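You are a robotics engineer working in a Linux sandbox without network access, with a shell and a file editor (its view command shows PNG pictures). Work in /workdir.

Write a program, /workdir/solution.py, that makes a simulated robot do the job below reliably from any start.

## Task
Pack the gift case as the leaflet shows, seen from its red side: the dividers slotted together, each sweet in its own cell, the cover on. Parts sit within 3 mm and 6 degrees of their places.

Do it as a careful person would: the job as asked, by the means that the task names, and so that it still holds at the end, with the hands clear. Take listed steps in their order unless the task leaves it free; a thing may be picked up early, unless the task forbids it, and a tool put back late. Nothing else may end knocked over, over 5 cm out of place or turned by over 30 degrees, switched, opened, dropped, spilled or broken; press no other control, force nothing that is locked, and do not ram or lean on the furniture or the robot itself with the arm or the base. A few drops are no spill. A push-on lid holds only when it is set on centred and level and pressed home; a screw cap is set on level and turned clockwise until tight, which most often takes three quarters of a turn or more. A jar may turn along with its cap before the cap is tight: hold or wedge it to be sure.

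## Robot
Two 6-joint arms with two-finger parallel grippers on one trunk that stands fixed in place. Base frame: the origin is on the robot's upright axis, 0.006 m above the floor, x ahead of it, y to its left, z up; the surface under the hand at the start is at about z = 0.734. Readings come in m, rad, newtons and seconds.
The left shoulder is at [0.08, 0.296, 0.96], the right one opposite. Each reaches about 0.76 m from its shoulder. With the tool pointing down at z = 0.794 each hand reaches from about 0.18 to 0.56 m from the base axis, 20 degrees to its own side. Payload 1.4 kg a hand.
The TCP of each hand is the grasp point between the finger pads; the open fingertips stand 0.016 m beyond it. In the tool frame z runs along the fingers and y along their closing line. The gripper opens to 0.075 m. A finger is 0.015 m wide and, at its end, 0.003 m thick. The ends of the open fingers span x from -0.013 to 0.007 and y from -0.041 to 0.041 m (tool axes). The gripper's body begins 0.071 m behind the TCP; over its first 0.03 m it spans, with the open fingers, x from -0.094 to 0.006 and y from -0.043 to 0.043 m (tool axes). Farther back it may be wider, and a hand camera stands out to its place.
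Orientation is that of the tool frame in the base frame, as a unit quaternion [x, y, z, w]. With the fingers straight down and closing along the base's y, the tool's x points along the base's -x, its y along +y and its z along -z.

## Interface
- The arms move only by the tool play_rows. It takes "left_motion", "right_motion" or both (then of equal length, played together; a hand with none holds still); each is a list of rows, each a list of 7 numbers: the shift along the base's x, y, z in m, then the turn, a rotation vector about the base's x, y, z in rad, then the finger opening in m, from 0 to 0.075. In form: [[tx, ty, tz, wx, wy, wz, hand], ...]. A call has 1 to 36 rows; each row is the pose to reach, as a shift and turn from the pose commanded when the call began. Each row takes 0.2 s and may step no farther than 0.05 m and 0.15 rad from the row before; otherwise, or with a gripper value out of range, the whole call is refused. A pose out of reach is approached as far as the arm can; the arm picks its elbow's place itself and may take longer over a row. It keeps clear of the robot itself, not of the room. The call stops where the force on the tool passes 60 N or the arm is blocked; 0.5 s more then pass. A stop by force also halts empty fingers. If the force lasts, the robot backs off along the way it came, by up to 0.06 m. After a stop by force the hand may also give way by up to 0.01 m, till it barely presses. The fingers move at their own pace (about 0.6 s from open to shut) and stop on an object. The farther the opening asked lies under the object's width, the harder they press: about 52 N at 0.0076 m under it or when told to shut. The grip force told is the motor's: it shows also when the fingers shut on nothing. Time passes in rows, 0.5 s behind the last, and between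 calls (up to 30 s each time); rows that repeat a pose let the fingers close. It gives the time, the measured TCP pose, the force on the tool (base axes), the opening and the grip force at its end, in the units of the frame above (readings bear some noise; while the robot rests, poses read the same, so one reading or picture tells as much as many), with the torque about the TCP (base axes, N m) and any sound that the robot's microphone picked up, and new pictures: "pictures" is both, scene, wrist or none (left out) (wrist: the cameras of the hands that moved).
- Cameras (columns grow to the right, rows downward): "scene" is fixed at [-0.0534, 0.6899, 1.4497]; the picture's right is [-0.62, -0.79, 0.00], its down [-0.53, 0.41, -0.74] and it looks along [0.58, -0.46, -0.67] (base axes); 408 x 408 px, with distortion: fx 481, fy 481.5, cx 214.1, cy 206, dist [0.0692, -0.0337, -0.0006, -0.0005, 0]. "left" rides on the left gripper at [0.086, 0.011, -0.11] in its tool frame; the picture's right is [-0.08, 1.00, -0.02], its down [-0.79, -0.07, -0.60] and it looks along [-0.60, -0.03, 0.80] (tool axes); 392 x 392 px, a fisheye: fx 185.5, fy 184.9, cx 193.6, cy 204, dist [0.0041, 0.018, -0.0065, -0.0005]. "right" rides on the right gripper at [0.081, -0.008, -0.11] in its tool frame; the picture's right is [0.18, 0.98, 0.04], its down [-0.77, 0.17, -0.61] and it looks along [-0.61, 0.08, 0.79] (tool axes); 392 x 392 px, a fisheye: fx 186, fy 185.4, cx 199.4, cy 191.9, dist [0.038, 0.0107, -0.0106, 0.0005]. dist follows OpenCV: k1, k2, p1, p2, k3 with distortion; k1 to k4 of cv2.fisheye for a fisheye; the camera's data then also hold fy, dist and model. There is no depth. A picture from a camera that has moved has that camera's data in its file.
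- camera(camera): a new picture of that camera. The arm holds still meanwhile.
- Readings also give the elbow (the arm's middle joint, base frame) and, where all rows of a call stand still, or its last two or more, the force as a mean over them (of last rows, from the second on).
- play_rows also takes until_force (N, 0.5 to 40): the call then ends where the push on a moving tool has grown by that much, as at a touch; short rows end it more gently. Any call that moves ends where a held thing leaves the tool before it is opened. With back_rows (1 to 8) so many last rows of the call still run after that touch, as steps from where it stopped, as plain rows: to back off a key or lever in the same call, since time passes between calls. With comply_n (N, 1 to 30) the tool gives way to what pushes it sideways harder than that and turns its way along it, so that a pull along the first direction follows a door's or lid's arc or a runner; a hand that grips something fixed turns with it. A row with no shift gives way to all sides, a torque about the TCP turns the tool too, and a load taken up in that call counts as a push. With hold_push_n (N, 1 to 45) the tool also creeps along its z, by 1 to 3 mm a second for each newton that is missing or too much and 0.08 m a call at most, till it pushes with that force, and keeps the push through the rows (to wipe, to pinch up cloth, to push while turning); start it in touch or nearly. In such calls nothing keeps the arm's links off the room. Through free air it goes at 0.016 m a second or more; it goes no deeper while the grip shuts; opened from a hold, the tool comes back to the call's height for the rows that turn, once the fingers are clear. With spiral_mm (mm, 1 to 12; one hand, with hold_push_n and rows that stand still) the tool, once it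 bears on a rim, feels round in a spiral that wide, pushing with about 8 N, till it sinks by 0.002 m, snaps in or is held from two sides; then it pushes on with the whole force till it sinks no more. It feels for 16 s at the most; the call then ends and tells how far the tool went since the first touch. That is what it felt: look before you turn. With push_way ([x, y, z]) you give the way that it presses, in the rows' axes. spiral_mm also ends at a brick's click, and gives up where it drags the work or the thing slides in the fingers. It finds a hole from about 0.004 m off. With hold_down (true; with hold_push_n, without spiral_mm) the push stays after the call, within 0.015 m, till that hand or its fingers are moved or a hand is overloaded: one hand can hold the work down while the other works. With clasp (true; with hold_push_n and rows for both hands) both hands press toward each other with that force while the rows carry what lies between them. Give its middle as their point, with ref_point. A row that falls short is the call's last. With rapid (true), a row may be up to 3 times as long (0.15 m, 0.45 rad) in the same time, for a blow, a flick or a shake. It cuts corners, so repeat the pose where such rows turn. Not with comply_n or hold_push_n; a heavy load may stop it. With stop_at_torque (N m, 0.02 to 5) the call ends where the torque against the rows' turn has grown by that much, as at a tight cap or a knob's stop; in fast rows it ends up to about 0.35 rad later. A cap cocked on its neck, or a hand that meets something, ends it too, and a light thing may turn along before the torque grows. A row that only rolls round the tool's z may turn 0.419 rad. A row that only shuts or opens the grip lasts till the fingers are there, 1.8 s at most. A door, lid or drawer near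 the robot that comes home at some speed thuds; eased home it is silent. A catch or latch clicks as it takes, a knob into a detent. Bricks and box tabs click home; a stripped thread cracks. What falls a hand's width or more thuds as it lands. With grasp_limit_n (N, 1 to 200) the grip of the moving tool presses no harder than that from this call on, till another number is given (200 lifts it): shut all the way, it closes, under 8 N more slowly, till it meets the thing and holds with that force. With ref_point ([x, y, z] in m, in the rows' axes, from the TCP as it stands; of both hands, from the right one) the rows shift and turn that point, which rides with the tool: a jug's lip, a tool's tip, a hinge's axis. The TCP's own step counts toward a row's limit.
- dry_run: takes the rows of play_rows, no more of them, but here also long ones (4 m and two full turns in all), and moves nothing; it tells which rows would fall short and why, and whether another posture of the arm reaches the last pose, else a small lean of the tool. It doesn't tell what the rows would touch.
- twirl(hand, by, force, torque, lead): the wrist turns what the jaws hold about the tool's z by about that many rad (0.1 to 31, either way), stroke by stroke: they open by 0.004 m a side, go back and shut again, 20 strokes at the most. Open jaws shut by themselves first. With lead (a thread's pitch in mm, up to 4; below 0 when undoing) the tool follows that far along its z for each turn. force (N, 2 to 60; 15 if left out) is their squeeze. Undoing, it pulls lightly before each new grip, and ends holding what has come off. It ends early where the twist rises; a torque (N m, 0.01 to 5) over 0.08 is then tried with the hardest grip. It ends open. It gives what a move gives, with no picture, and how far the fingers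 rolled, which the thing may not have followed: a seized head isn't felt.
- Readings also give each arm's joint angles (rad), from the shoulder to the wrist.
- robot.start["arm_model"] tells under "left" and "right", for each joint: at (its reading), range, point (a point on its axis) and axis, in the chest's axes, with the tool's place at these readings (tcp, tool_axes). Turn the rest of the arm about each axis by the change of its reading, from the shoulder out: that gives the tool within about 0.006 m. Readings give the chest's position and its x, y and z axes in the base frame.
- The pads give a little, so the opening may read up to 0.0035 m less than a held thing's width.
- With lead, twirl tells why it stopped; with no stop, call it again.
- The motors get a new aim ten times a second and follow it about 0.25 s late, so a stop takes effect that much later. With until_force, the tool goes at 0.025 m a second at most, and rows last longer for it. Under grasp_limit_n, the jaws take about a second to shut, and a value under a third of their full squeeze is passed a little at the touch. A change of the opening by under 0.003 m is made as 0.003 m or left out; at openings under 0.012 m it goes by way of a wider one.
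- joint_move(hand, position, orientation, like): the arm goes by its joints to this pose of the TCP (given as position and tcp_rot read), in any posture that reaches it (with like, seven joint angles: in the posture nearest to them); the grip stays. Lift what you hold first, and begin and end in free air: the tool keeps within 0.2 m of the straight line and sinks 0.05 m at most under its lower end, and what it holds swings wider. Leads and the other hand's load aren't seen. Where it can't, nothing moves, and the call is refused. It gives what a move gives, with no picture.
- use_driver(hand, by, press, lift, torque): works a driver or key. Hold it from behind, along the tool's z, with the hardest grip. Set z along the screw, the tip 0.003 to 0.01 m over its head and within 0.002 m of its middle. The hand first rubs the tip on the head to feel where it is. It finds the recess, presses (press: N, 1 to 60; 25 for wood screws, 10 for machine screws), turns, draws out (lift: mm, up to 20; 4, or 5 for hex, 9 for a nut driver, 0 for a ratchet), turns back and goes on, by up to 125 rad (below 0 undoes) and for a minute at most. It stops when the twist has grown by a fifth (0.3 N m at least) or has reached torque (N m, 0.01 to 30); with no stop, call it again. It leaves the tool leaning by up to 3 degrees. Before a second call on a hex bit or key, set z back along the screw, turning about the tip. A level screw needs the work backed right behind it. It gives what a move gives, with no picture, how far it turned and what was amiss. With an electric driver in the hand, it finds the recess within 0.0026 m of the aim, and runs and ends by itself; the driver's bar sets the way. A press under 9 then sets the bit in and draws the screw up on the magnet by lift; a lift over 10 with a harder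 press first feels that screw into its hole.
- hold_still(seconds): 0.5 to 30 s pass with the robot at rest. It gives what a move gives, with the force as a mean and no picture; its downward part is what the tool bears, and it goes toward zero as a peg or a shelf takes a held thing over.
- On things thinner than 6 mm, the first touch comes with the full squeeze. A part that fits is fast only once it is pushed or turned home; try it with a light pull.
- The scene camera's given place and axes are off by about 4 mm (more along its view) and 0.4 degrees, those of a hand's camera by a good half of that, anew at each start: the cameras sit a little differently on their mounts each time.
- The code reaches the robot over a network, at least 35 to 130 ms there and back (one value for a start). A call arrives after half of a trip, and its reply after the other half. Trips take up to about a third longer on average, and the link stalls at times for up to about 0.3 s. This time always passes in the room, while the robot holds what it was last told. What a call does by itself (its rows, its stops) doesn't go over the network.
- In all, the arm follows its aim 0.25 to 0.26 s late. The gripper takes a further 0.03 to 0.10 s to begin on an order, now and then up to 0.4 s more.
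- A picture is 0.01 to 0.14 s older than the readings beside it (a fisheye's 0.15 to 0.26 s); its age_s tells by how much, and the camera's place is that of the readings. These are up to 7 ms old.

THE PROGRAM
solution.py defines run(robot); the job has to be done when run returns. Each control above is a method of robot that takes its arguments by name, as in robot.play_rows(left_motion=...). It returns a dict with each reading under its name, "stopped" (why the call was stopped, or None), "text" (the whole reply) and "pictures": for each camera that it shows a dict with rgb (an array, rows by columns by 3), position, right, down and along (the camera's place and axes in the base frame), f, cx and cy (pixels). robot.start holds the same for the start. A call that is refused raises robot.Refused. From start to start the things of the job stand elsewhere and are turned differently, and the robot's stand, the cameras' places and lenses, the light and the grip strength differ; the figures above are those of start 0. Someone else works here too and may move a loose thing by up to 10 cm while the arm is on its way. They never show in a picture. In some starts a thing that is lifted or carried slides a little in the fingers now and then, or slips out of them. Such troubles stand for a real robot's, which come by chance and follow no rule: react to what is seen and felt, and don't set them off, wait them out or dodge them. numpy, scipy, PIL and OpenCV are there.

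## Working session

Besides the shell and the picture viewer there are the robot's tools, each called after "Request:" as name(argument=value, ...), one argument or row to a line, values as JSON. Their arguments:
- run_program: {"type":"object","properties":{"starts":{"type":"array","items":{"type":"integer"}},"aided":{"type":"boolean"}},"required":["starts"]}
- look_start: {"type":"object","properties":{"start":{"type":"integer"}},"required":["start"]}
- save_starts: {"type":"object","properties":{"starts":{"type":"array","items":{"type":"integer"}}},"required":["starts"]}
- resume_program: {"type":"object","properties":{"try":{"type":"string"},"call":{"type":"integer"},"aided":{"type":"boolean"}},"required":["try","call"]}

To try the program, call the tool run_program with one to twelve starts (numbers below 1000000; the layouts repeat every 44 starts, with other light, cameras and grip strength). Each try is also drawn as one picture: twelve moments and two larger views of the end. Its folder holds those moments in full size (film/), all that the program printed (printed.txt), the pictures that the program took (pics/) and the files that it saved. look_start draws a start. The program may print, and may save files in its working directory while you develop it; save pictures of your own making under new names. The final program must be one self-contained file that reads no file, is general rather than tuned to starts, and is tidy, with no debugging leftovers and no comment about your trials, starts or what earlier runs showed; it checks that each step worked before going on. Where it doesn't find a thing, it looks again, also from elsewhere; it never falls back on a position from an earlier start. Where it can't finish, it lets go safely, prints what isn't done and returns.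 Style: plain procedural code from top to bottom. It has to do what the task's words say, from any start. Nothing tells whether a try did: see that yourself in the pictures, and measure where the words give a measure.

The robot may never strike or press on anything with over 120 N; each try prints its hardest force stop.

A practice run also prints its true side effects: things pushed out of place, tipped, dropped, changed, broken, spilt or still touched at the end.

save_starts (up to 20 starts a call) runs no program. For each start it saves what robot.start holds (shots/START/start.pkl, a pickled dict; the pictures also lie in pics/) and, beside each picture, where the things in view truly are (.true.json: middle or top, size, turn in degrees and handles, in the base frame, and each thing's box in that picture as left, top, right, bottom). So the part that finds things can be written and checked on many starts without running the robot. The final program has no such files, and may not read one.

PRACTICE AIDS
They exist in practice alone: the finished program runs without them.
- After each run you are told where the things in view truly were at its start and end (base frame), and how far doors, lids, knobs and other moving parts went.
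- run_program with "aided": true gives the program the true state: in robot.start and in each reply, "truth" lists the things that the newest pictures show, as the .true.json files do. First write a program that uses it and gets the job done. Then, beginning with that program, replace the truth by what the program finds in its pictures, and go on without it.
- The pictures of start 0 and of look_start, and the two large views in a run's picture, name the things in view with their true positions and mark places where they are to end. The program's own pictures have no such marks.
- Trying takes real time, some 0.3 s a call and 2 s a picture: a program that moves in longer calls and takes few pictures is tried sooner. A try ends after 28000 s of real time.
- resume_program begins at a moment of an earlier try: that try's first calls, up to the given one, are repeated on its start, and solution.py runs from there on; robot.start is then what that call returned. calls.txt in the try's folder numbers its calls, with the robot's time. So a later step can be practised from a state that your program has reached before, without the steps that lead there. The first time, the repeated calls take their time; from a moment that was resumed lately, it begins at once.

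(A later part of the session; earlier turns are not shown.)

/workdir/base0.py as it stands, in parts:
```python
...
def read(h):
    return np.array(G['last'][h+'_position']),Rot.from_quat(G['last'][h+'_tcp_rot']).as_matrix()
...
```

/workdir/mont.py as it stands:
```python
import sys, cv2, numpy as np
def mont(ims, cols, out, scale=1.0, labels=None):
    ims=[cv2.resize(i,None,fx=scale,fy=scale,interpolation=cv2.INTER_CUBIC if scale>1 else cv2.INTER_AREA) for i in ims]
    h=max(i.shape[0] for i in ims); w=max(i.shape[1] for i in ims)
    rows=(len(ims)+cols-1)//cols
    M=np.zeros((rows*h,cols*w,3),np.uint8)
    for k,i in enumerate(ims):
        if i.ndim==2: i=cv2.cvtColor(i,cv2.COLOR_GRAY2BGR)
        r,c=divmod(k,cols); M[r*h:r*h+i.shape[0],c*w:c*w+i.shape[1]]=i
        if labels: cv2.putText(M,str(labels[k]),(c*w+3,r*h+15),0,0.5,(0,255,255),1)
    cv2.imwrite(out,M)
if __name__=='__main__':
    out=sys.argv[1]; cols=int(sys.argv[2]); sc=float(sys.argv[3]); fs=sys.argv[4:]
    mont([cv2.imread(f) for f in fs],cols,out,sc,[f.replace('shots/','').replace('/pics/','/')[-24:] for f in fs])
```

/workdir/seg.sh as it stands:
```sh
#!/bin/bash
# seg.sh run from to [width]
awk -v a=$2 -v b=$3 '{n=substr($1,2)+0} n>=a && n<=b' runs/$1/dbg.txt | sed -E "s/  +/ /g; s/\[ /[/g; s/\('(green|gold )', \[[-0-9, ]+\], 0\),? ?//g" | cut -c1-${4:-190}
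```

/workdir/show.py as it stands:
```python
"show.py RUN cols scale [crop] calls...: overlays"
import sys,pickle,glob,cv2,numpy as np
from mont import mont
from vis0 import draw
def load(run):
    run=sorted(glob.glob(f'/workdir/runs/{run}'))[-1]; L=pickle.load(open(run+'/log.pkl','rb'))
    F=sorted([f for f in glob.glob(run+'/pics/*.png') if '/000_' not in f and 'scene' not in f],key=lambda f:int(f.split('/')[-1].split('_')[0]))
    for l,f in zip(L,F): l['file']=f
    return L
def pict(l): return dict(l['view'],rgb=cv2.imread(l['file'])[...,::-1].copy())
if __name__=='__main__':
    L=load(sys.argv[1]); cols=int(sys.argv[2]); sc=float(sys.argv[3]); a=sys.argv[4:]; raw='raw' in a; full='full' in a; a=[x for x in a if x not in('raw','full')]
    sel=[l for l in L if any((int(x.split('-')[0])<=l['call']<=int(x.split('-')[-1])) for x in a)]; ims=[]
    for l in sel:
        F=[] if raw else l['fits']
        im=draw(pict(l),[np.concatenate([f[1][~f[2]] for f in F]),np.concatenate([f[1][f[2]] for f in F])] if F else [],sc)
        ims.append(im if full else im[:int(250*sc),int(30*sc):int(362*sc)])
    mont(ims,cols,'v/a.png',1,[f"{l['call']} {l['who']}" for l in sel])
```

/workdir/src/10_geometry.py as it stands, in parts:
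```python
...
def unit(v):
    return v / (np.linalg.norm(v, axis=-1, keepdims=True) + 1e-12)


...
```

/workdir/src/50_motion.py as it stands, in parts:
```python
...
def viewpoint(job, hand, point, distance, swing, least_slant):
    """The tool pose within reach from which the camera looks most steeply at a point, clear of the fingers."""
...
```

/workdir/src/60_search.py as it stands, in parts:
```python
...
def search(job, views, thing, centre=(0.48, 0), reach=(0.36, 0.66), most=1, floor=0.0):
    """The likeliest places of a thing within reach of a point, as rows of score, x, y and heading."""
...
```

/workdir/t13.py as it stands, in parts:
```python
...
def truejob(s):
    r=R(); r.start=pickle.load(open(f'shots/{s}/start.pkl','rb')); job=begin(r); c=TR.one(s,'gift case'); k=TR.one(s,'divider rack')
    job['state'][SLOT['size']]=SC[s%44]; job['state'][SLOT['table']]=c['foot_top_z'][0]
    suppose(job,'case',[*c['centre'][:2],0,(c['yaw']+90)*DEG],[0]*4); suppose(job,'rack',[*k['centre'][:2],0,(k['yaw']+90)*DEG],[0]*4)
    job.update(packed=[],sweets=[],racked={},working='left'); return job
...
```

```bash
cd /workdir && cat > t16.py <<'EOF'
import re,sys,glob
SC=[0.9571,0.9341,0.9761,0.9617,1.0319,1.069,1.0237,1.0637,0.9329,1.0431,0.9376,1.0615,1.0421,1.0503,0.9457,1.0236,0.9888,0.9281,0.9271,1.0584,0.9296,1.069,1.0428,0.9534,1.0373,0.9841,0.9406,0.9434,0.9816,0.9608,0.9764,1.0319,0.9728,1.032,1.0468,0.9279,0.969,1.0434,1.056,0.9691,1.0299,0.9483,1.0616,0.9457]
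out=[]
for d in sys.argv[1:]:
    s=SC[int(d.split('start')[1])%44]; kind=None; cur=None
    for l in open(d+'/dbg.txt'):
        m=re.search(r'\] result \(\d, \d\) (\d+)',l)
        if m: kind=int(m[1])
        m=re.search(r'\] plan \w+ \S+ \[\s*(\S+)',l)
        if m: pitch=m[1]
        m=re.search(r'mv . (\S+) .* w (\S+) (\S+)(.*)',l)
        if not m: continue
        if m[1]=='grip<take_sweet' : cur=[kind,d[5:],l.split()[0],pitch,[],[]]; out.append(cur)
        if 'let_go' in m[1] or m[1]=='grip<put_sweet': cur=None
        if cur: cur[4].append(round(float(m[2])*1000/s,1)); cur[5].append(float(m[3]))
for o in sorted(out): print(*o[:4],o[4][0],o[4][-1],'F',o[5][0],max(o[5]))
EOF
python3 t16.py runs/01[3-6]* | awk '$1==11||$1==14'; python3 t16.py runs/01[4-6]* | awk '$1!=11&&$1!=14'; grep -i "broken\|dent" runs/0*/printed.txt | cut -c1-250 | head; ls runs/016_start20
```

```text
11 014_start20 [229] 28. 29.8 29.8 F 2.9 3.3
11 014_start20 [256] 20. 26.8 26.8 F 2.5 2.5
11 014_start20 [257] 20. 40.7 41.0 F 0.0 0.8
11 014_start20 [273] 20. 26.2 26.2 F 2.4 2.4
11 014_start20 [274] 20. 40.3 40.3 F 0.1 0.2
11 014_start20 [291] 20. 33.5 30.1 F 2.7 5.2
11 014_start20 [322] 16. 32.3 27.8 F 4.7 4.7
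11 014_start20 [353] 24. 27.8 27.4 F 4.2 4.2
11 014_start20 [378] 20. 27.1 27.1 F 3.9 4.5
11 014_start20 [457] 28. 29.3 29.3 F 3.6 3.6
11 014_start20 [484] 8. 25.9 25.9 F 4.2 4.2
11 014_start20 [485] 8. 41.0 40.7 F 0.1 0.3
11 014_start20 [501] 4. 27.4 27.4 F 2.3 3.3
11 014_start24 [268] 36. 29.6 29.6 F 4.1 4.4
11 014_start24 [291] 16. 30.6 30.6 F 3.4 3.4
11 014_start24 [315] 20. 30.6 30.6 F 3.4 3.8
11 014_start24 [374] 32. 29.3 29.3 F 4.3 4.8
11 014_start24 [399] 8. 30.3 30.3 F 2.8 3.0
11 014_start30 [174] 28. 29.0 29.0 F 5.1 5.7
11 014_start30 [229] 44. 29.5 29.5 F 5.4 5.5
11 014_start30 [249] 12. 29.7 29.7 F 4.5 5.1
11 016_start20 [193] 28. 23.5 23.5 F 4.8 4.8
11 016_start20 [208] 28. 22.9 22.9 F 5.2 5.2
11 016_start20 [221] 28. 18.4 18.4 F 2.3 2.3
11 016_start20 [247] 28. 20.2 20.2 F 3.2 3.2
11 016_start20 [269] 28. 16.9 16.9 F 5.1 5.1
11 016_start9 [218] 32. 30.4 30.4 F 2.9 3.5
11 016_start9 [286] 36. 29.4 29.4 F 3.6 4.4
11 016_start9 [315] 12. 30.2 30.2 F 3.1 3.2
14 014_start20 [526] 20. 31.9 31.9 F 5.9 6.0
14 014_start20 [561] 8. 31.3 31.3 F 7.3 8.3
14 014_start24 [423] 32. 33.6 33.6 F 3.6 3.8
14 014_start24 [448] 4. 34.2 34.2 F 2.3 3.0
14 014_start30 [277] 48. 32.9 32.9 F 5.3 5.3
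14 016_start9 [340] 20. 33.7 33.6 F 3.6 4.6
10 014_start20 [413] 24. 34.6 34.6 F 2.2 2.9
10 014_start24 [341] 28. 34.5 34.5 F 5.9 6.4
10 014_start24 [510] 24. 34.9 34.9 F 6.5 6.6
10 014_start24 [538] 24. 34.9 34.9 F 5.6 6.4
10 014_start24 [572] 24. 34.9 34.9 F 5.3 5.7
10 014_start24 [609] 24. 35.2 35.2 F 6.1 7.0
10 014_start30 [200] 32. 34.4 34.4 F 6.6 7.3
10 014_start30 [341] 36. 34.6 34.6 F 6.2 6.6
10 016_start9 [253] 48. 34.8 34.8 F 4.7 5.5
12 014_start20 [150] 36. 34.6 34.6 F 4.2 4.6
12 014_start20 [174] 12. 34.0 34.0 F 7.0 7.4
12 014_start20 [200] 12. 34.6 34.6 F 3.1 3.5
12 014_start24 [240] 44. 35.2 35.2 F 2.8 3.2
12 014_start24 [704] 20. 33.9 33.9 F 5.7 6.6
12 014_start30 [149] 20. 34.8 34.8 F 4.2 4.4
12 014_start30 [426] 28. 34.0 34.0 F 7.1 7.6
12 016_start20 [160] 36. 34.6 34.3 F 4.1 4.1
12 016_start9 [157] 24. 34.0 33.9 F 5.4 5.4
12 016_start9 [190] 24. 34.4 34.4 F 4.8 5.3
13 014_start24 [480] 24. 35.2 35.2 F 6.3 6.9
13 014_start24 [647] 24. 34.5 34.5 F 7.0 7.5
13 014_start24 [674] 16. 34.5 34.5 F 5.5 6.2
13 014_start30 [309] 40. 34.8 34.8 F 7.5 7.5
13 014_start30 [366] 36. 35.2 35.2 F 2.9 3.5
13 014_start30 [392] 8. 34.4 34.4 F 3.8 4.2
calls.txt
dbg.txt
film
film.png
log.pkl
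mov.pkl
pics
printed.txt
solution.py
```

```bash
cd /workdir && ./seg.sh 016_start20 186 210 200; cat runs/016_start20/printed.txt; grep -n "19[2-4]" runs/016_start20/calls.txt | cut -c1-400 | head -5; ./seg.sh 016_start9 214 220 200
```

```text
[186] fit item 0.9 50 [-2.82 1.25 -0.11 0.04 0.11 0.02]
[187] mv l steer<take_sweet [451.7 242.7 775.4] lag [-0. -0.7 2.4] [3 -7 -1 7 4 2] F [0.5, 0.6, 1.2] w 0.044 0 
[188] mv l steer<take_sweet [452.6 242.8 773.4] lag [1.2 -0.5 2.8] [3 -7 -1 2 6 2] F [0.0, -0.9, 0.6] w 0.044 0.2 
[189] mv l steer<take_sweet [451.3 243.8 772. ] lag [1. 0.4 2.1] [1 -6 -1 2 5 2] F [-0.2, -0.1, 0.7] w 0.044 0.1 
[190] mv l ease<take_sweet [451.5 243.7 756.6] lag [1.2 0.1 2.4] [2 -5 -5 8 7 4] F [-0.2, 0.0, 0.8] w 0.044 0 
[191] fit item 0.74 53 [-1.68 0.73 0.62 0.04 -0.03 0.02]
[192] mv l steer<take_sweet [451.7 243.7 755.8] lag [1.5 0.8 2.6] [0 -5 -6 10 6 -1] F [0.6, 0.3, 1.2] w 0.044 0.1 
[192] grasp [-0.54 1.09] 0.5264
[193] mv l grip<take_sweet [451.7 242.9 755. ] lag [1.5 -0.1 1.8] [0 -5 1 -5 1 2] F [-1.1, 0.5, 3.1] w 0.0218 4.8 
[194] mv l let_go<take_sweet [452.1 242.5 755.1] lag [1.8 -0.8 1.9] [2 -4 -1 -4 2 2] F [-0.1, 0.2, 3.1] w 0.0218 4.5 
[195] mv l grip<let_go [452.1 242.5 755.1] lag [1.9 -0.7 1.9] [1 -4 -1 -3 2 2] F [-0.3, -0.2, 0.6] w 0.0437 0.1 
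[196] mv l glide<rise [449.6 242.5 801.7] lag [-2.4 0.1 -3.3] [2 3 10 -9 4 -1] F [-0.9, 0.3, -0.4] w 0.0437 0.1 
[197] mv l travel<look_at [495.3 226.3 816.3] lag [0.7 1.3 1.6] [-2 -6 3 -3 5 2] F [-1.5, 0.8, 0.7] w 0.0437 0 
[198] sweet 10 0.8165 [5.75 0.92]
[198] sweet 11 0.8727 [-1.84 0. ]
[198] sweet 11 0.8499 [-0.03 0.79]
[198] sweet 12 1.093 [-0.05 -1.02]
[198] sweet 13 0.4002 [5.5 -2.88]
[198] sweet 14 0.9285 [-1.88 0.82]
[198] fit item 0.72 25 [1.36 2.7 2.96 0.02 -0.04 -0.02]
[198] result (2, 1) 11 [-16.6 327.7 4.2] 309.1 ('punch', [-15.1, 320.7, 18.3], 1)
[198] plan left 1.853 [28. -7.36 -44.86] [0. 0. 0.]
[199] mv l travel<take_sweet [449.3 240.7 808.7] lag [-1.2 -1.4 -1.9] [5 8 -7 11 3 3] F [1.2, -0.1, 0.5] w 0.0437 0.1 
[200] mv l glide<take_sweet [451.1 242.4 782.9] lag [0.3 -1.9 1.3] [4 -2 -3 5 -1 1] F [-0.6, 0.2, 0.2] w 0.0437 0.1 
[201] fit item 0.62 50 [-1.74 0.68 0.09 0.03 0.07 0.02]
[202] mv l steer<take_sweet [451.4 244.8 775. ] lag [1. -0.8 1.7] [1 -4 -1 1 0 2] F [0.8, 0.3, 0.9] w 0.0437 0.2 
[203] mv l steer<take_sweet [450. 245. 772.8] lag [0.2 -0.3 1.6] [0 -5 -1 3 0 3] F [-0.4, 0.0, 0.8] w 0.0437 0.1 
[204] mv l ease<take_sweet [451.1 244.7 757.4] lag [0.8 -0.5 2.6] [0 -7 -1 4 -1 2] F [-0.5, 0.2, 0.7] w 0.0437 0 
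[205] fit item 0.57 51 [1.29 -0.61 -2.25 -0.02 0.06 -0.01]
[206] mv l steer<take_sweet [449.8 245.2 754.1] lag [-0.3 -0. 1.2] [0 -5 2 2 0 1] F [-1.4, 0.3, 0.5] w 0.0437 0 
[207] mv l steer<take_sweet [451.1 244.9 754.6] lag [0.2 0.6 1.1] [-2 -3 -2 5 0 0] F [-1.3, 0.4, 0.4] w 0.0437 0.1 
[207] grasp [-0.07 0.87] -0.2429
[208] mv l grip<take_sweet [451.7 244.3 754.5] lag [0.8 -0. 1. ] [0 -3 0 -1 2 5] F [0.8, 0.2, 1.9] w 0.0213 5.2 
[209] mv l let_go<take_sweet [451.7 244.3 754.5] lag [0.8 0. 1. ] [0 -3 0 -1 2 4] F [0.1, 0.6, 1.0] w 0.0213 5.3 
[210] mv l grip<let_go [451.5 244.2 754.5] lag [0.7 0. 1. ] [-1 -3 1 -2 0 2] F [-0.7, 1.2, 0.3] w 0.0442 0 
Stopped: a sweet could not be found, reached or set in its cell. Not done: back row of sweets, middle row of sweets, front row of sweets, last check of the packing, cover.
80:80 194.5 s play_rows
192:192 401.9 s play_rows
193:193 405.8 s play_rows
194:194 407.2 s play_rows
[214] fit item 0.81 58 [-0.76 -1.39 0.78 0. -0.05 -0.02]
[215] mv r steer<take_sweet [489.1 95.8 766.9] lag [-0.7 -0. -0.9] [1 0 4 -3 1 2] F [-4.3, -4.1, 0.5] w 0.0499 0.1 
[216] mv r steer<take_sweet [489.1 96. 767.8] lag [-0.5 -0.2 -1.3] [1 2 2 -1 1 1] F [0.1, 0.0, 0.2] w 0.0499 0 
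[217] mv r steer<take_sweet [489.1 96. 768.4] lag [0.1 -0.8 -1.3] [-1 2 0 1 0 -1] F [-1.4, -0.7, -0.2] w 0.0499 0.1 
[217] grasp [0.02 -1.2 ] -0.1166
[218] mv r grip<take_sweet [489.6 96.5 768.5] lag [0.4 -0.1 -1.1] [-1 3 -2 -1 0 0] F [-0.8, -0.3, -0.5] w 0.0317 2.9 
[219] mv r glide<rise [487.5 95.1 814.9] lag [-2.2 -1.2 -8.8] [2 12 7 -5 2 1] F [-0.5, -0.9, -1.0] w 0.0317 2.9 
[220] mv r travel<put_sweet [588. -109.8 813.5] lag [-1.4 2. -6.7] [3 18 -12 7 -3 0] F [-2.5, -1.3, -0.2] w 0.0317 3.2 
```

```bash
cd /workdir && cat runs/*/dbg.txt | grep " mv " | sed -E 's/.* w [0-9.e-]+ [0-9.-]+ ?//' | sed -E 's/[0-9.]+/N/g' | sort | uniq -c | sort -rn | head -20; ls runs | sed 's/.*start//' | sort -n | uniq | tr '\n' ' '
```

```text
   5962 
    117  right joints allow a turn about the tool's z of: [N, -N]
      8  left joints allow a turn about the tool's z of: [N, -N]
      6 stopped in row N (left hand): the held thing left the tool; the commanded pose is now the measured one stopped in row N (left hand): the held thing left the tool; the commanded pose is now the measured one
      4 stopped in row N (right hand): it sank and bears again, or is held from two sides; the commanded pose is now the measured one the right tool went since the first touch: [N, N, -N] stopped in row N (right hand): it sank and bears again, or is held from two sides; the commanded pose is now the measured one
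      1  the right tool went since the first touch: [N, -N, N]
0 1 7 9 14 20 21 23 24 25 27 30 36 
```

```bash
cd /workdir && grep -n -B3 -A3 "held thing left" runs/*/dbg.txt | cut -c1-210 | head -70
```

```text
runs/015_start20/dbg.txt-134-[99]   mv l glide<run [450.1 174.  771.8] lag [ 1.  -0.8  2.9] [ 3 -6 -4  7  2 -3] F [0.2, -0.1, 1.4] w 0.0484 0.1 
runs/015_start20/dbg.txt-135-[100]   mv l steer<run [448.8 175.1 768.7] lag [0.7 0.  2.1] [ 2 -4 -5  9  6 -1] F [-0.6, -0.1, 0.7] w 0.0484 0.1 
runs/015_start20/dbg.txt-136-[102]   mv l grip<run [448.8 174.9 767.3] lag [ 0.5 -0.7  0.7] [ 3 -2  1 -3  3 -1] F [0.1, 0.9, 4.3] w 0.0263 5.1 
runs/015_start20/dbg.txt:137:[103]   mv l glide<run [447.6 175.2 782.1] lag [ -1.2   0.7 -16.7] [ -1  38  21 -57   1   3] F [2.1, -0.7, -1.6] w 0.0165 0 stopped in row 6 (left hand): the held thing left the too
runs/015_start20/dbg.txt:138:[104] result 10 19 24 [ 0.44  0.34 -0.  ] 28.5 0.0263 5.1  0.0165 0 stopped in row 6 (left hand): the held thing left the tool; the commanded pose is now the measured one stopped in
runs/015_start20/dbg.txt-139-[105]   mv l glide<run [452.7 173.9 778.7] lag [ 3.6 -0.6 11.9] [  0 -29  -8  21   3   0] F [-2.2, 0.6, 6.6] w 0 20 
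runs/015_start20/dbg.txt-140-[106]   mv l grip<let_go [448.  175.3 769. ] lag [-1.3  0.   2.1] [ 1 -8  1  9  0  0] F [0.3, 0.6, 0.5] w 0.0484 0.1 
runs/015_start20/dbg.txt-141-[107]   mv l glide<let_go [445.7 175.6 825.1] lag [-2.1  0.7 -3.9] [-1  4 10 -8 -1  0] F [0.6, -0.4, -0.9] w 0.0484 0.1 
--
runs/015_start20/dbg.txt-418-[298]   mv l glide<run [392.4 253.7 769.2] lag [ 0.7 -1.7  1.7] [ 3 -4 -5  8 -3  0] F [0.1, -0.6, 0.4] w 0.0479 0 
runs/015_start20/dbg.txt-419-[299]   mv l steer<run [392.1 254.6 768.1] lag [ 0.9 -1.5  2. ] [ 3 -6 -1  3 -1  3] F [-0.1, -0.5, 0.0] w 0.0479 0 
runs/015_start20/dbg.txt-420-[301]   mv l grip<run [392.5 255.  767.7] lag [ 1.3 -1.2  1.6] [ 2 -3 -3  2 -1  2] F [-1.0, -0.2, 1.1] w 0.0277 3.3 
runs/015_start20/dbg.txt:421:[302]   mv l glide<run [388.8 255.7 775.5] lag [ -2.8   0.4 -22. ] [ -1  68  23 -78  -2   1] F [-1.5, -0.5, -2.0] w 0.0171 0 stopped in row 4 (left hand): the held thing left the to
runs/015_start20/dbg.txt:422:[303] result 13 19 24 [-0.54 -0.38 -0.4 ] 30.1 0.0277 3.3  0.0171 0 stopped in row 4 (left hand): the held thing left the tool; the commanded pose is now the measured one stopped in
runs/015_start20/dbg.txt-423-[304]   mv l glide<run [398.7 254.9 773.7] lag [ 6.7 -1.3  8.2] [  3 -24   2 -12   3  -2] F [0.0, -0.2, 2.1] w 0 6.9 
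runs/015_start20/dbg.txt-424-[305]   mv l grip<let_go [393.3 255.2 767.1] lag [ 1.4 -0.5  1.6] [ 1 -4 -1 -1 -1 -1] F [-0.1, -0.3, 0.5] w 0.0476 0 
runs/015_start20/dbg.txt-425-[306]   mv l glide<let_go [391.8 254.7 824.3] lag [-1.2  0.2 -2.7] [-1  6  4 -4 -4 -3] F [1.2, 0.3, -0.3] w 0.0476 0 
--
runs/015_start21/dbg.txt-129-[89]   mv l glide<run [396.1 315.7 787.2] lag [ 1.3 -0.5  2.2] [ 4 -5 -4  6  5  1] F [0.3, 1.5, 0.6] w 0.0486 0.1 
runs/015_start21/dbg.txt-130-[90]   mv l steer<run [395.2 316.1 785.3] lag [ 1.6 -0.6  2.1] [ 4 -3 -7  8  4  1] F [-0.4, -0.1, 1.1] w 0.0486 0.1 
runs/015_start21/dbg.txt-131-[92]   mv l grip<run [397.7 316.2 786.3] lag [ 4.1 -0.8  3.2] [  4  -3 -10   3   4   2] F [0.5, 0.4, 1.4] w 0.0289 2.6 
runs/015_start21/dbg.txt:132:[93]   mv l glide<run [394.2 315.8 796. ] lag [ -0.1  -1.1 -19.1] [  2  54  26 -77  -1   1] F [1.5, -0.1, 0.2] w 0 44.6 stopped in row 4 (left hand): the held thing left the tool; t
runs/015_start21/dbg.txt:133:[94] result 10 19 24 [-0.71 -0.23 -0.07] 27.1 0.0289 2.6  0 44.6 stopped in row 4 (left hand): the held thing left the tool; the commanded pose is now the measured one stopped in ro
runs/015_start21/dbg.txt-134-[95]   mv l glide<run [405.  316.2 794.6] lag [10.1  0.4 12.2] [  0 -27 -11  -5   0   1] F [-0.1, 0.4, 4.8] w 0 44.2 
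runs/015_start21/dbg.txt-135-[96]   mv l grip<let_go [405.3 316.2 795.1] lag [10.4  0.3 12.7] [  0 -30  -8 -10   0   3] F [-0.7, 1.0, 0.5] w 0.0479 0 
runs/015_start21/dbg.txt-136-[97]   mv l glide<let_go [404.7 316.6 852.1] lag [-0.7  0.5 -3.2] [ 1  9  0 -2  5 -1] F [-0.3, -0.2, -1.4] w 0.0479 0 
--
runs/015_start21/dbg.txt-227-[155]   mv l glide<run [333.8 227.3 787.3] lag [ 0.7 -0.5  1.6] [ 1 -4 -3  6 -1 -1] F [-0.6, 0.1, 1.4] w 0.0483 0 
runs/015_start21/dbg.txt-228-[156]   mv l steer<run [333.8 227.6 785.9] lag [ 1.4 -0.5  1.5] [ 0 -3 -4  3 -1 -2] F [-0.3, -0.7, 0.1] w 0.0483 0.1 
runs/015_start21/dbg.txt-229-[158]   mv l grip<run [333.2 228.  784.8] lag [ 0.6 -0.6  0.4] [ 3 -1  0 -2  2  0] F [-0.2, -0.1, -1.0] w 0.0299 1.8 
runs/015_start21/dbg.txt:230:[159]   mv l glide<run [332.5 227.9 797.4] lag [ -0.4   0.1 -18.5] [  0  63  28 -87   2   5] F [-1.1, -0.2, -0.1] w 0 21.5 stopped in row 4 (left hand): the held thing left the tool
runs/015_start21/dbg.txt:231:[160] result 11 19 24 [-0.81  0.19  0.15] 28.1 0.0299 1.8  0 21.5 stopped in row 4 (left hand): the held thing left the tool; the commanded pose is now the measured one stopped in r
runs/015_start21/dbg.txt-232-[161]   mv l glide<run [341.4 225.6 790. ] lag [ 8.  -2.6  6.6] [  2 -11 -15  -1   2   4] F [0.4, -1.1, 3.9] w 0 21.7 
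runs/015_start21/dbg.txt-233-[162]   mv l grip<let_go [346.4 224.3 792.9] lag [13.  -3.6  9.7] [  1 -15 -18 -14   2   2] F [-0.4, 0.7, 1.1] w 0.0479 0 
runs/015_start21/dbg.txt-234-[163]   mv l glide<let_go [345.6 224.6 850.8] lag [-0.6  0.7 -2.2] [ 0  7  1 -1  3 -2] F [-0.4, -1.0, -1.2] w 0.0479 0.1 
--
runs/015_start21/dbg.txt-394-[281]   mv l steer<run [448.8 169.4 782.7] lag [ 0.6 -0.5  3.4] [ 3 -7 -5 11  7  1] F [-0.9, 0.4, -0.3] w 0.0486 0.1 
runs/015_start21/dbg.txt-395-[282]   mv l steer<run [449.2 169.9 781.7] lag [0.9 0.3 2.9] [ 3 -6 -5 10 10  1] F [0.2, 0.3, 0.3] w 0.0486 0.1 
runs/015_start21/dbg.txt-396-[284]   mv l grip<run [449.  168.9 780.7] lag [ 0.7 -0.8  2. ] [ 3 -6  3 -4  4  2] F [-0.2, 0.3, 1.8] w 0.036 3.5 
runs/015_start21/dbg.txt:397:[285]   mv l glide<run [450.3 168.1 793.9] lag [  1.2  -1.7 -18. ] [  1  42  19 -65  -4   0] F [2.9, -1.0, -0.9] w 0.0051 0 stopped in row 5 (left hand): the held thing left the too
runs/015_start21/dbg.txt:398:[286] result 13 16 24 [0.4  0.76 0.08] 33.8 0.036 3.5  0.0051 0 stopped in row 5 (left hand): the held thing left the tool; the commanded pose is now the measured one stopped in row
runs/015_start21/dbg.txt-399-[287]   mv l glide<run [457.1 166.8 791.8] lag [ 8.2 -1.5 12.2] [ -4 -21 -13   2  -4   0] F [0.2, -0.3, 3.0] w 0 21.8 
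runs/015_start21/dbg.txt-400-[288]   mv l grip<let_go [448.1 169.7 780.2] lag [-0.7  1.   0.2] [-3 -2  2  3 -3  0] F [-0.5, -0.2, 0.7] w 0.0479 0 
runs/015_start21/dbg.txt-401-[289]   mv l glide<let_go [444.9 171.5 835.6] lag [-2.9  2.1 -4.8] [-2  5 10 -2  2  0] F [-0.5, -0.5, 0.4] w 0.0479 0.2 
--
runs/015_start21/dbg.txt-416-[299]   mv l steer<run [476.2 157.5 783.8] lag [-0.8 -0.8  1. ] [ 1 -4  3  0 -6 -5] F [0.3, 0.1, 0.5] w 0.0479 0.1 
runs/015_start21/dbg.txt-417-[300]   mv l steer<run [476.7 157.5 784.3] lag [-0.9 -0.9  0.7] [ 0 -3  3  1 -7 -5] F [-1.6, -0.4, -0.8] w 0.0479 0.1 
runs/015_start21/dbg.txt-418-[302]   mv l grip<run [479.2 157.7 785. ] lag [ 1.5 -0.9  1.5] [ 1 -3  2 -8  0  0] F [-0.9, 0.8, 1.3] w 0.0333 1.6 
runs/015_start21/dbg.txt:419:[303]   mv l glide<run [480.2 158.5 796.3] lag [  2.8  -0.9 -18.5] [  4  41  17 -65  13   5] F [4.2, -1.5, -1.6] w 0.0065 0 stopped in row 4 (left hand): the held thing left the too
runs/015_start21/dbg.txt:420:[304] result 13 19 24 [ 0.46 -0.11  0.35] 31.2 0.0333 1.6  0.0065 0 stopped in row 4 (left hand): the held thing left the tool; the commanded pose is now the measured one stopped in
runs/015_start21/dbg.txt-421-[305]   mv l glide<run [482.1 156.  793.3] lag [ 5.4 -0.6 10.7] [ -3 -19 -11   9  -1  -1] F [-1.8, 0.5, 4.3] w 0 8.5 
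runs/015_start21/dbg.txt-422-[306]   mv l grip<let_go [482.8 154.3 793.5] lag [ 5.7 -3.4 11. ] [ -1 -19 -10   2 -11  -3] F [-0.5, -0.5, 2.9] w 0.0479 0.1 
runs/015_start21/dbg.txt-423-[307]   mv l glide<let_go [480.1 154.4 847.7] lag [-2.3  0.1 -5.7] [ 1  9  6 -3 -2 -1] F [1.8, -0.4, 0.3] w 0.0479 0.1 
```

```bash
cd /workdir && cat t13.py | head -20; cat > t17.py <<'EOF'
exec(open('dev.py').read())
exec(open('t13.py').read().split('\nfor ')[0].split('\n',1)[1])
job=truejob(0)[0] if isinstance(truejob(0),tuple) else truejob(0)
r=job['left']['links']['root']
for d in np.arange(0.4,0.76,0.025):
    p=np.array([r[0]+d,r[1],0.753]); T=viewpoint(job,'left',p,0.18,0,16); e=(T@job['left']['mount'])[:3,3]-p
    print(round(d,3),np.degrees(np.arccos(unit(e)[2])).round(),np.linalg.norm(e).round(3))
EOF
python3 t17.py
```

```text
exec(open('dev.py').read())
import inspect
class R: pass
def DEBUG(*a): pass
SIX=six
def truejob(s):
    r=R(); r.start=pickle.load(open(f'shots/{s}/start.pkl','rb')); job=begin(r); c=TR.one(s,'gift case'); k=TR.one(s,'divider rack')
    job['state'][SLOT['size']]=SC[s%44]; job['state'][SLOT['table']]=c['foot_top_z'][0]
    suppose(job,'case',[*c['centre'][:2],0,(c['yaw']+90)*DEG],[0]*4); suppose(job,'rack',[*k['centre'][:2],0,(k['yaw']+90)*DEG],[0]*4)
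    job.update(packed=[],sweets=[],racked={},working='left'); return job
if __name__=='__main__':
  src=open('src/70_dividers.py').read()
  for s in range(44):
    try: job=truejob(s or 44)
    except Exception as e: print(s,'?',e); continue
    out=[]
    for top in (36,41,46):
        exec(src.replace('-20, 36, 5',f'-20, {top}, 5'))
        o=[]
        for slot,(m,seat) in enumerate(DIVIDER_SEATS):
0 ? 'NoneType' object is not subscriptable
2 ? 'NoneType' object is not subscriptable
3 ? 'NoneType' object is not subscriptable
4 ? 'NoneType' object is not subscriptable
7 [0.58 0.1  0.   0.05] [('l', 35, 0, 6)] [('l', 40, 0, 5)] [('l', 45, 0, 4)]
8 ? 'NoneType' object is not subscriptable
16 ? 'NoneType' object is not subscriptable
17 ? 'NoneType' object is not subscriptable
18 ? 'NoneType' object is not subscriptable
23 ? 'NoneType' object is not subscriptable
28 ? 'NoneType' object is not subscriptable
29 ? 'NoneType' object is not subscriptable
31 ? 'NoneType' object is not subscriptable
32 ? 'NoneType' object is not subscriptable
35 ? 'NoneType' object is not subscriptable
36 [ 0.6   0.05  0.   -0.07] [('r', -20, 0, 13), ('r', 35, 0, 4)] [('r', 40, 0, -12)] [('r', 45, 0, -9)]
37 [ 0.57 -0.03  0.   -0.05] [('r', -20, 0, 2)] [] [('r', 45, 0, -2)]
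38 ? 'NoneType' object is not subscriptable
39 ? 'NoneType' object is not subscriptable
41 ? 'NoneType' object is not subscriptable
43 ? 'NoneType' object is not subscriptableTraceback (most recent call last):
  File "/workdir/t17.py", line 3, in <module>
    job=truejob(0)[0] if isinstance(truejob(0),tuple) else truejob(0)
                                    ~~~~~~~^^^
  File "<string>", line 7, in truejob
TypeError: 'NoneType' object is not subscriptable
```

```bash
cd /workdir && grep -n "try\|STEP\|plan" runs/016_start0/dbg.txt | head -20 | cut -c1-160
```

```text
1:[0] STEP finding the parts
39:[30] STEP green divider
40:[30] plan left 1.5 [ -9.18   0.    23.27   0.   145.01   0.  ] [180.   0. 180.   0.]
47:[34] plan left 1.25 [ -8.     0.    24.01   0.   150.01   0.  ] [180.   0. 180.   0.]
63:[48] try
87:[61] try
116:[76] try
141:[89] try
167:[103] try
193:[117] try
217:[129] try
243:[143] try
268:[156] try
292:[168] try
324:[185] plan left 0.8541 [   2.78    0.     26.04   -0.   -170.01   -0.  ] [0. 0. 0. 0.]
340:[199] try
366:[213] try
389:[224] try
415:[238] try
441:[252] try
```

```bash
cd /workdir && cat > t17.py <<'EOF'
from t13 import *
job=truejob(44)
r=job['left']['links']['root']
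for d in np.arange(0.4,0.76,0.025):
    p=np.array([r[0]+d,r[1],0.753]); T=viewpoint(job,'left',p,0.18,0,16); e=(T@job['left']['mount'])[:3,3]-p
    print(round(d,3),np.degrees(np.arccos(unit(e)[2])).round(),np.linalg.norm(e).round(3),end=' | ')
EOF
python3 t17.py; echo; ./seg.sh 016_start0 44 89 170
```

```text
[44] mv l glide<take_divider [440.8 -123.8 772.1] lag [-1.8 1.4 -7.5] [1 15 -2 1 1 3] F [0.3, 0.3, -0.2] w 0.0026 51.5 
[45] mv l glide<take_divider [441.2 -124.3 820.3] lag [-1.3 1.1 -7.3] [0 16 -6 5 -1 3] F [-0.1, 0.0, -0.9] w 0.0026 52.1 
[46] mv l travel<insert_divider [573.8 97.2 830.3] lag [0.3 -0.5 2.7] [4 -14 17 -14 11 8] F [-1.7, 0.8, -0.1] w 0.0026 52.1 
[47] mv l glide<insert_divider [572.8 98.3 805.4] lag [-1.1 -0.7 1.8] [5 -1 -8 12 11 4] F [-2.9, 0.2, 0.4] w 0.0026 52.2 
[48] fit held 0.99 108 [1.22 -0.29 -0.09 -0.4 -0.07 -0.07]
[48] fit case 0.69 489 [-0.28 2.04 -2.52 0.6 0.26 0.11]
[48] try
[49] mv l work_in<enter_grooves [575. 106.3 799.5] lag [0.8 0.3 3. ] [-2 -7 3 -2 -4 -2] F [-0.2, 0.0, 0.2] w 0.0026 52.2 
[49] now [-5. 0. 0. 23.28 35.28] [0 0 0 0 0] [-7.64 2.69 1.85 26.49 37.78]
[50] mv l steer<enter_grooves [574.6 103.7 791.7] lag [1.9 0. 4.7] [-3 -6 -5 3 -6 0] F [0.8, 0.3, 0.4] w 0.0026 51.7 
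[51] mv l steer<enter_grooves [572.7 103.9 786.5] lag [1.3 0.6 2.7] [-3 2 -13 10 -5 3] F [-2.3, 0.7, -0.5] w 0.0026 51.7 
[52] mv l steer<enter_grooves [572.2 104. 783.9] lag [0.4 1.2 -0.9] [-4 6 -8 5 -4 0] F [1.5, -0.5, -0.3] w 0.0026 52 
[53] mv l steer<enter_grooves [574. 102.8 788.6] lag [1.4 0.4 0.9] [-3 9 -20 12 -4 0] F [6.2, -1.7, 0.0] w 0.0026 52.3 
[53] now [-4.41 0.71 0.92 15.16 27.24]
[54] mv l work_in<enter_grooves [574.6 85.8 788.8] lag [-0.6 0.8 -2.1] [-2 10 -13 12 -3 -4] F [-2.4, 0.2, 0.3] w 0.0026 51.6 
[54] now [0. 0. 0. 14.28 25.28] [0. 2. 0.67 0. 0. ] [13.67 -2.27 1.21 19.45 24.08]
[55] mv l work_in<enter_grooves [572.4 87.4 783.9] lag [2.2 -3.2 5.5] [1 -3 -12 4 -12 -1] F [1.3, -0.7, 1.0] w 0.0026 51.4 
[55] now [0.5 0. 0. 14.28 17.28] [0 0 2 0 0] [12.91 -4.26 -1.13 18.56 16.13]
[56] mv l work_in<enter_grooves [575.7 86.4 791.3] lag [-0.4 -0.6 0.4] [1 7 -16 14 -2 -2] F [-2.2, 0.1, 0.2] w 0.0026 52 
[56] now [0. 0. 0. 14.28 25.28] [0. 3. 1. 0. 0.] [13.21 -0.79 2.15 22.22 26.39]
[57] mv l work_in<enter_grooves [572.5 88.5 783.6] lag [2.2 -2.4 5.2] [-1 2 -21 11 -12 1] F [-1.9, 0.9, 1.0] w 0.0026 52.3 
[57] now [0.5 0. 0. 14.28 17.28] [0 0 3 0 0] [11.73 -3.83 -1.27 17.97 15.98]
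[58] mv l work_in<enter_grooves [576. 86.9 794.1] lag [-0. -0.2 3.2] [1 0 -13 15 1 -2] F [4.4, -2.3, 0.8] w 0.0026 52.2 
[58] now [0. 0. 0. 14.28 25.28] [0. 4. 1.33 0. 0. ] [12.81 -0.25 2.52 24.92 29.31]
[59] mv l work_in<enter_grooves [571.1 88.3 783.4] lag [0.9 -2.6 5.1] [0 -7 -4 1 -11 8] F [0.2, 0.4, 1.4] w 0.0026 52.1 
[59] now [0.5 0. 0. 14.28 17.28] [0 0 4 0 0] [11.83 -4.79 -3.1 17.79 15.85]
[59] result False [('green', [23, -8, 35], 2)]
[60] mv l glide<insert_divider [570.8 98. 796.6] lag [-2.5 -2. -6.2] [4 17 -11 8 -2 3] F [0.4, 0.4, -0.5] w 0.0026 52.2 
[61] fit held 1 109 [0.04 -0.29 -0.2 -0.46 -0.17 -0.11]
[61] fit case 0.7 484 [0.04 0.23 -0.27 0.3 0.02 0.08]
[61] try
[62] mv l work_in<enter_grooves [574.4 106.1 797.4] lag [0.5 0.6 1. ] [-4 0 -3 3 -9 -3] F [-3.0, 0.9, 0.3] w 0.0026 52.3 
[62] now [-5. 0. 0. 23.28 35.28] [0 0 0 0 0] [-7.59 1.93 1.27 24.82 35.69]
[63] mv l steer<enter_grooves [574.4 104.2 792.8] lag [1.5 1.1 4.4] [-5 -5 -7 7 -7 -2] F [-0.6, 0.5, -0.2] w 0.0026 52.5 
[64] mv l steer<enter_grooves [572.1 103.2 785.8] lag [0.2 0.6 1.7] [-3 -8 10 -6 -7 0] F [1.4, 0.2, 0.7] w 0.0026 51.9 
[65] mv l steer<enter_grooves [573. 102.6 787.4] lag [0.5 0.2 1.9] [-2 -7 6 -5 -5 3] F [-2.6, -0.3, 0.9] w 0.0026 51.9 
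[65] now [-4.41 0.02 -0.25 14.15 26.28]
[66] mv l work_in<enter_grooves [575.8 84.7 792.1] lag [0.6 -0.3 1.4] [0 1 -8 5 0 -1] F [0.5, -0.1, 0.3] w 0.0026 51.4 
[66] now [0. 0. 0. 14.28 25.28] [0. 2. 0.67 0. 0. ] [14.89 -0.74 2.48 23.04 27.44]
[67] mv l work_in<enter_grooves [573.2 87.7 783.2] lag [3.1 -2.9 4.9] [0 1 -18 3 -10 2] F [3.4, -0.9, 0.7] w 0.0026 51.8 
[67] now [0.5 0. 0. 14.28 17.28] [0 0 2 0 0] [12.66 -3. -0.47 17.89 15.63]
[68] mv l work_in<enter_grooves [574.7 87. 790.2] lag [-1.2 0.1 -0.6] [1 -1 3 2 0 -2] F [-1.9, 0.8, -0.6] w 0.0026 51.9 
[68] now [0. 0. 0. 14.28 25.28] [0. 3. 1. 0. 0.] [12.46 -1.48 1.32 21.15 25.6 ]
[69] mv l work_in<enter_grooves [571.8 88.1 782.4] lag [1.5 -2.7 4.2] [1 -7 0 -7 -7 10] F [-1.6, 1.0, 1.3] w 0.0026 52.1 
[69] now [0.5 0. 0. 14.28 17.28] [0 0 3 0 0] [11.99 -3.83 -2.39 16.81 15.1 ]
[69] result True [('green', [28, -8, 35], 2)]
[70] mv l work_in<push_home [574.9 91.6 780.4] lag [7.2 -11.9 14.7] [7 -14 -19 -13 -33 2] F [-2.7, -0.3, 2.1] w 0.0026 51.2 
[70] now [0. 0. 0. 8.96 8.96] [0. 0. 0. 0. 0.] [9.25 -0.18 1.51 16.3 11.85]
[71] mv l work_in<push_home [575.1 91.6 780.4] lag [7.8 -12.1 16.6] [7 -14 -27 -5 -34 2] F [0.0, 0.2, 3.8] w 0.0026 52.3 
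[71] now [0. -0.33 -0.33 7.08 7.08] [0. 0. 0. 0. 0.] [9.31 -0.06 1.62 16.3 11.85]
[72] mv l work_in<push_home [573.4 94. 779.4] lag [6.6 -9.5 15.5] [1 -15 -21 -3 -39 0] F [-2.2, 1.1, 2.6] w 0.0026 51.8 
[72] now [0. -0.72 -0.72 7.08 7.08] [0.5 1. 1. 0. 0. ] [6.78 -1.4 -0.13 15.42 10.72]
[73] mv l work_in<push_home [573.8 94.1 779.2] lag [6.6 -9.2 16.3] [1 -20 -14 -7 -37 2] F [-2.0, 0.9, 2.3] w 0.0026 51.4 
[73] now [0. -0.34 -0.34 6.07 6.07] [0.5 1. 1. 0. 0. ] [6.68 -0.79 0.22 15.36 10.49]
[74] mv l work_in<push_home [574. 94.6 779.1] lag [6.6 -9. 16.4] [1 -21 -12 -8 -38 -2] F [-1.5, 0.5, 1.8] w 0.0026 51.9 
[74] now [0. -0.2 -0.2 5.92 5.92] [0.5 1. 1. 0. 0. ] [6.22 -0.73 0.68 15.17 10.47]
[75] mv l glide<insert_divider [572.9 99.2 797.8] lag [-0.5 -0.8 -4.8] [-1 15 -10 3 -8 1] F [6.7, -1.5, -0.2] w 0.0026 51.7 
[76] fit held 0.98 108 [-0.13 -0.4 -0.18 -0.39 -0.23 -0.54]
[76] fit case 0.69 482 [-0.62 2.01 0.02 0.14 0.08 0.05]
[76] try
[77] mv l work_in<enter_grooves [574.5 107.1 798.4] lag [0.4 0.7 1.7] [-3 -9 12 -7 -5 -5] F [-2.0, 0.7, 0.5] w 0.0026 52.1 
[77] now [-5. 0. 0. 23.3 35.3] [0 0 0 0 0] [-8.55 2.28 1.7 25.31 36.53]
[78] mv l steer<enter_grooves [574.5 104.2 790.6] lag [1.6 0.9 2.3] [-4 1 -11 8 -7 -8] F [-2.7, 1.4, 0.3] w 0.0026 52.4 
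[79] mv l steer<enter_grooves [571.8 104.6 784.8] lag [0.1 1.9 -1.2] [-6 6 -6 7 -10 -8] F [6.0, -1.3, 0.4] w 0.0026 52 
[80] mv l steer<enter_grooves [572.4 102.9 788.2] lag [-0.1 1.5 -0.3] [-4 10 -20 19 -5 -7] F [-1.1, 0.0, -0.1] w 0.0026 52 
[80] now [-4.88 -0.7 -0.66 14.29 27.02]
[81] mv l work_in<enter_grooves [574.3 86. 786.5] lag [-0.9 0.9 -4.5] [-1 10 -3 1 -1 0] F [-5.7, 1.8, -0.1] w 0.0026 52 
[81] now [0. 0. 0. 14.3 25.3] [0. 2. 0.67 0. 0. ] [13.42 -2.04 0.78 16.94 21.76]
[82] mv l work_in<enter_grooves [571.7 88.4 783. ] lag [1.6 -2.2 4.3] [1 -2 -11 4 -5 8] F [-1.9, 0.2, 0.3] w 0.0026 51.9 
[82] now [0.5 0. 0. 14.3 17.3] [0 0 2 0 0] [11.71 -4.04 -2.34 16.85 15.52]
[82] result True [('green', [26, -8, 35], 2)]
[83] mv l work_in<push_home [574.9 91.5 780.1] lag [7.2 -12.1 13.7] [6 -13 -16 -16 -37 0] F [2.6, -0.6, 2.9] w 0.0026 52.4 
[83] now [0. 0. 0. 9.18 9.18] [0. 0. 0. 0. 0.] [9.51 -0.34 1.71 15.93 10.91]
[84] mv l work_in<push_home [575.1 91.6 779.9] lag [8. -12.1 16.4] [5 -14 -26 -7 -38 -1] F [0.2, -0.9, 2.1] w 0.0026 51.8 
[84] now [0. -0.34 -0.34 6.42 6.42] [0. 0. 0. 0. 0.] [9.44 -0.14 1.92 15.73 10.71]
[85] mv l work_in<push_home [574.1 93.4 779.6] lag [7.4 -10.2 16.3] [2 -14 -27 0 -38 -2] F [-2.5, 0.0, 1.6] w 0.0026 51.7 
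[85] now [0. -0.79 -0.79 6.22 6.22] [0.5 1. 1. 0. 0. ] [7.52 -0.91 0.85 15.34 10.56]
[86] mv l work_in<push_home [574.1 94. 779.4] lag [7.3 -9.6 16.3] [1 -11 -32 5 -39 2] F [-2.5, 0.4, 2.0] w 0.0026 52.1 
[86] now [0. -0.77 -0.77 5.95 5.95] [0.5 1. 1. 0. 0. ] [6.93 -0.52 0.46 15.15 10.4 ]
[87] mv l work_in<push_home [574.2 94.9 779.6] lag [7.3 -8.7 16.6] [-1 -15 -26 2 -41 -3] F [-0.1, 0.1, 4.1] w 0.0026 52.5 
[87] now [0. -0.76 -0.76 5.77 5.77] [0.5 1. 1. 0. 0. ] [6.09 -0.51 0.86 15.49 10.49]
[88] mv l glide<insert_divider [571.6 100.1 797. ] lag [-1.9 -0.6 -6.1] [2 15 -6 4 -2 -1] F [-0.3, 0.2, -0.7] w 0.0026 51.8 
[89] fit held 0.98 109 [0.19 -0.36 -0.21 -0.44 -0.23 -0.32]
[89] fit case 0.7 484 [-0.6 1.52 -0.36 0.17 0.05 0.04]
[89] tryTraceback (most recent call last):
  File "/workdir/t17.py", line 2, in <module>
    job=truejob(44)
  File "/workdir/t13.py", line 8, in truejob
    job['state'][SLOT['size']]=SC[s%44]; job['state'][SLOT['table']]=c['foot_top_z'][0]
                                                                     ~^^^^^^^^^^^^^^
TypeError: 'NoneType' object is not subscriptable
```

```bash
cd /workdir && sed -i 's/truejob(44)/truejob(1)/' t17.py && python3 t17.py; echo; for r in runs/01[346]*; do echo $r $(grep -E "now \[ *0\. +0\. +0\. +[0-9.]+ +2[0-9.]+ *\] \[0\. +[234]" $r/dbg.txt | head -8| sed -E 's/.*\[ *([-0-9.]+) +[-0-9.]+ +[-0-9.]+ +([-0-9.]+) .*/\1,\2/'); done
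```

```text
0.4 16.0 0.18 | 0.425 16.0 0.18 | 0.45 16.0 0.18 | 0.475 24.0 0.18 | 0.5 28.0 0.18 | 0.525 32.0 0.18 | 0.55 36.0 0.18 | 0.575 40.0 0.18 | 0.6 44.0 0.18 | 0.625 48.0 0.18 | 0.65 52.0 0.18 | 0.675 56.0 0.18 | 0.7 56.0 0.22 | 0.725 56.0 0.26 | 0.75 56.0 0.3 | 
runs/013_start20 0.98,13.72 0.49,13.62 3.7,16.18
runs/013_start24 2.16,14.35 1.71,17.17
runs/013_start30 2.66,15.66 0.37,16.31 0.58,15.2 13.53,21.15 0.08,15.55
runs/013_start7 2.86,16.68 3.15,17.88
runs/014_start20 0.31,14.39 0.71,14.12 3.53,15.94
runs/014_start24 1.36,15.99 2.97,17.34
runs/014_start30 2.78,15.39 1.84,15.29
runs/014_start7 4.04,16.4 4.25,16.48 1.21,18.75
runs/016_start0 13.67,19.45 13.21,22.22 12.81,24.92 14.89,23.04 12.46,21.15 13.42,16.94 15.1,21.51 14.61,23.12
runs/016_start20 0.91,13.85 0.23,14.31 3.26,14.55
runs/016_start25 1.09,15.13 -0.25,14.18 2.25,14.94
runs/016_start36 2.78,17.33 5.07,16.43 3.36,12.35
runs/016_start7 1.66,15.42 3.4,16.88 2.42,16.5 3.59,16.99
runs/016_start9 2.84,16.68 0.17,16.52
```

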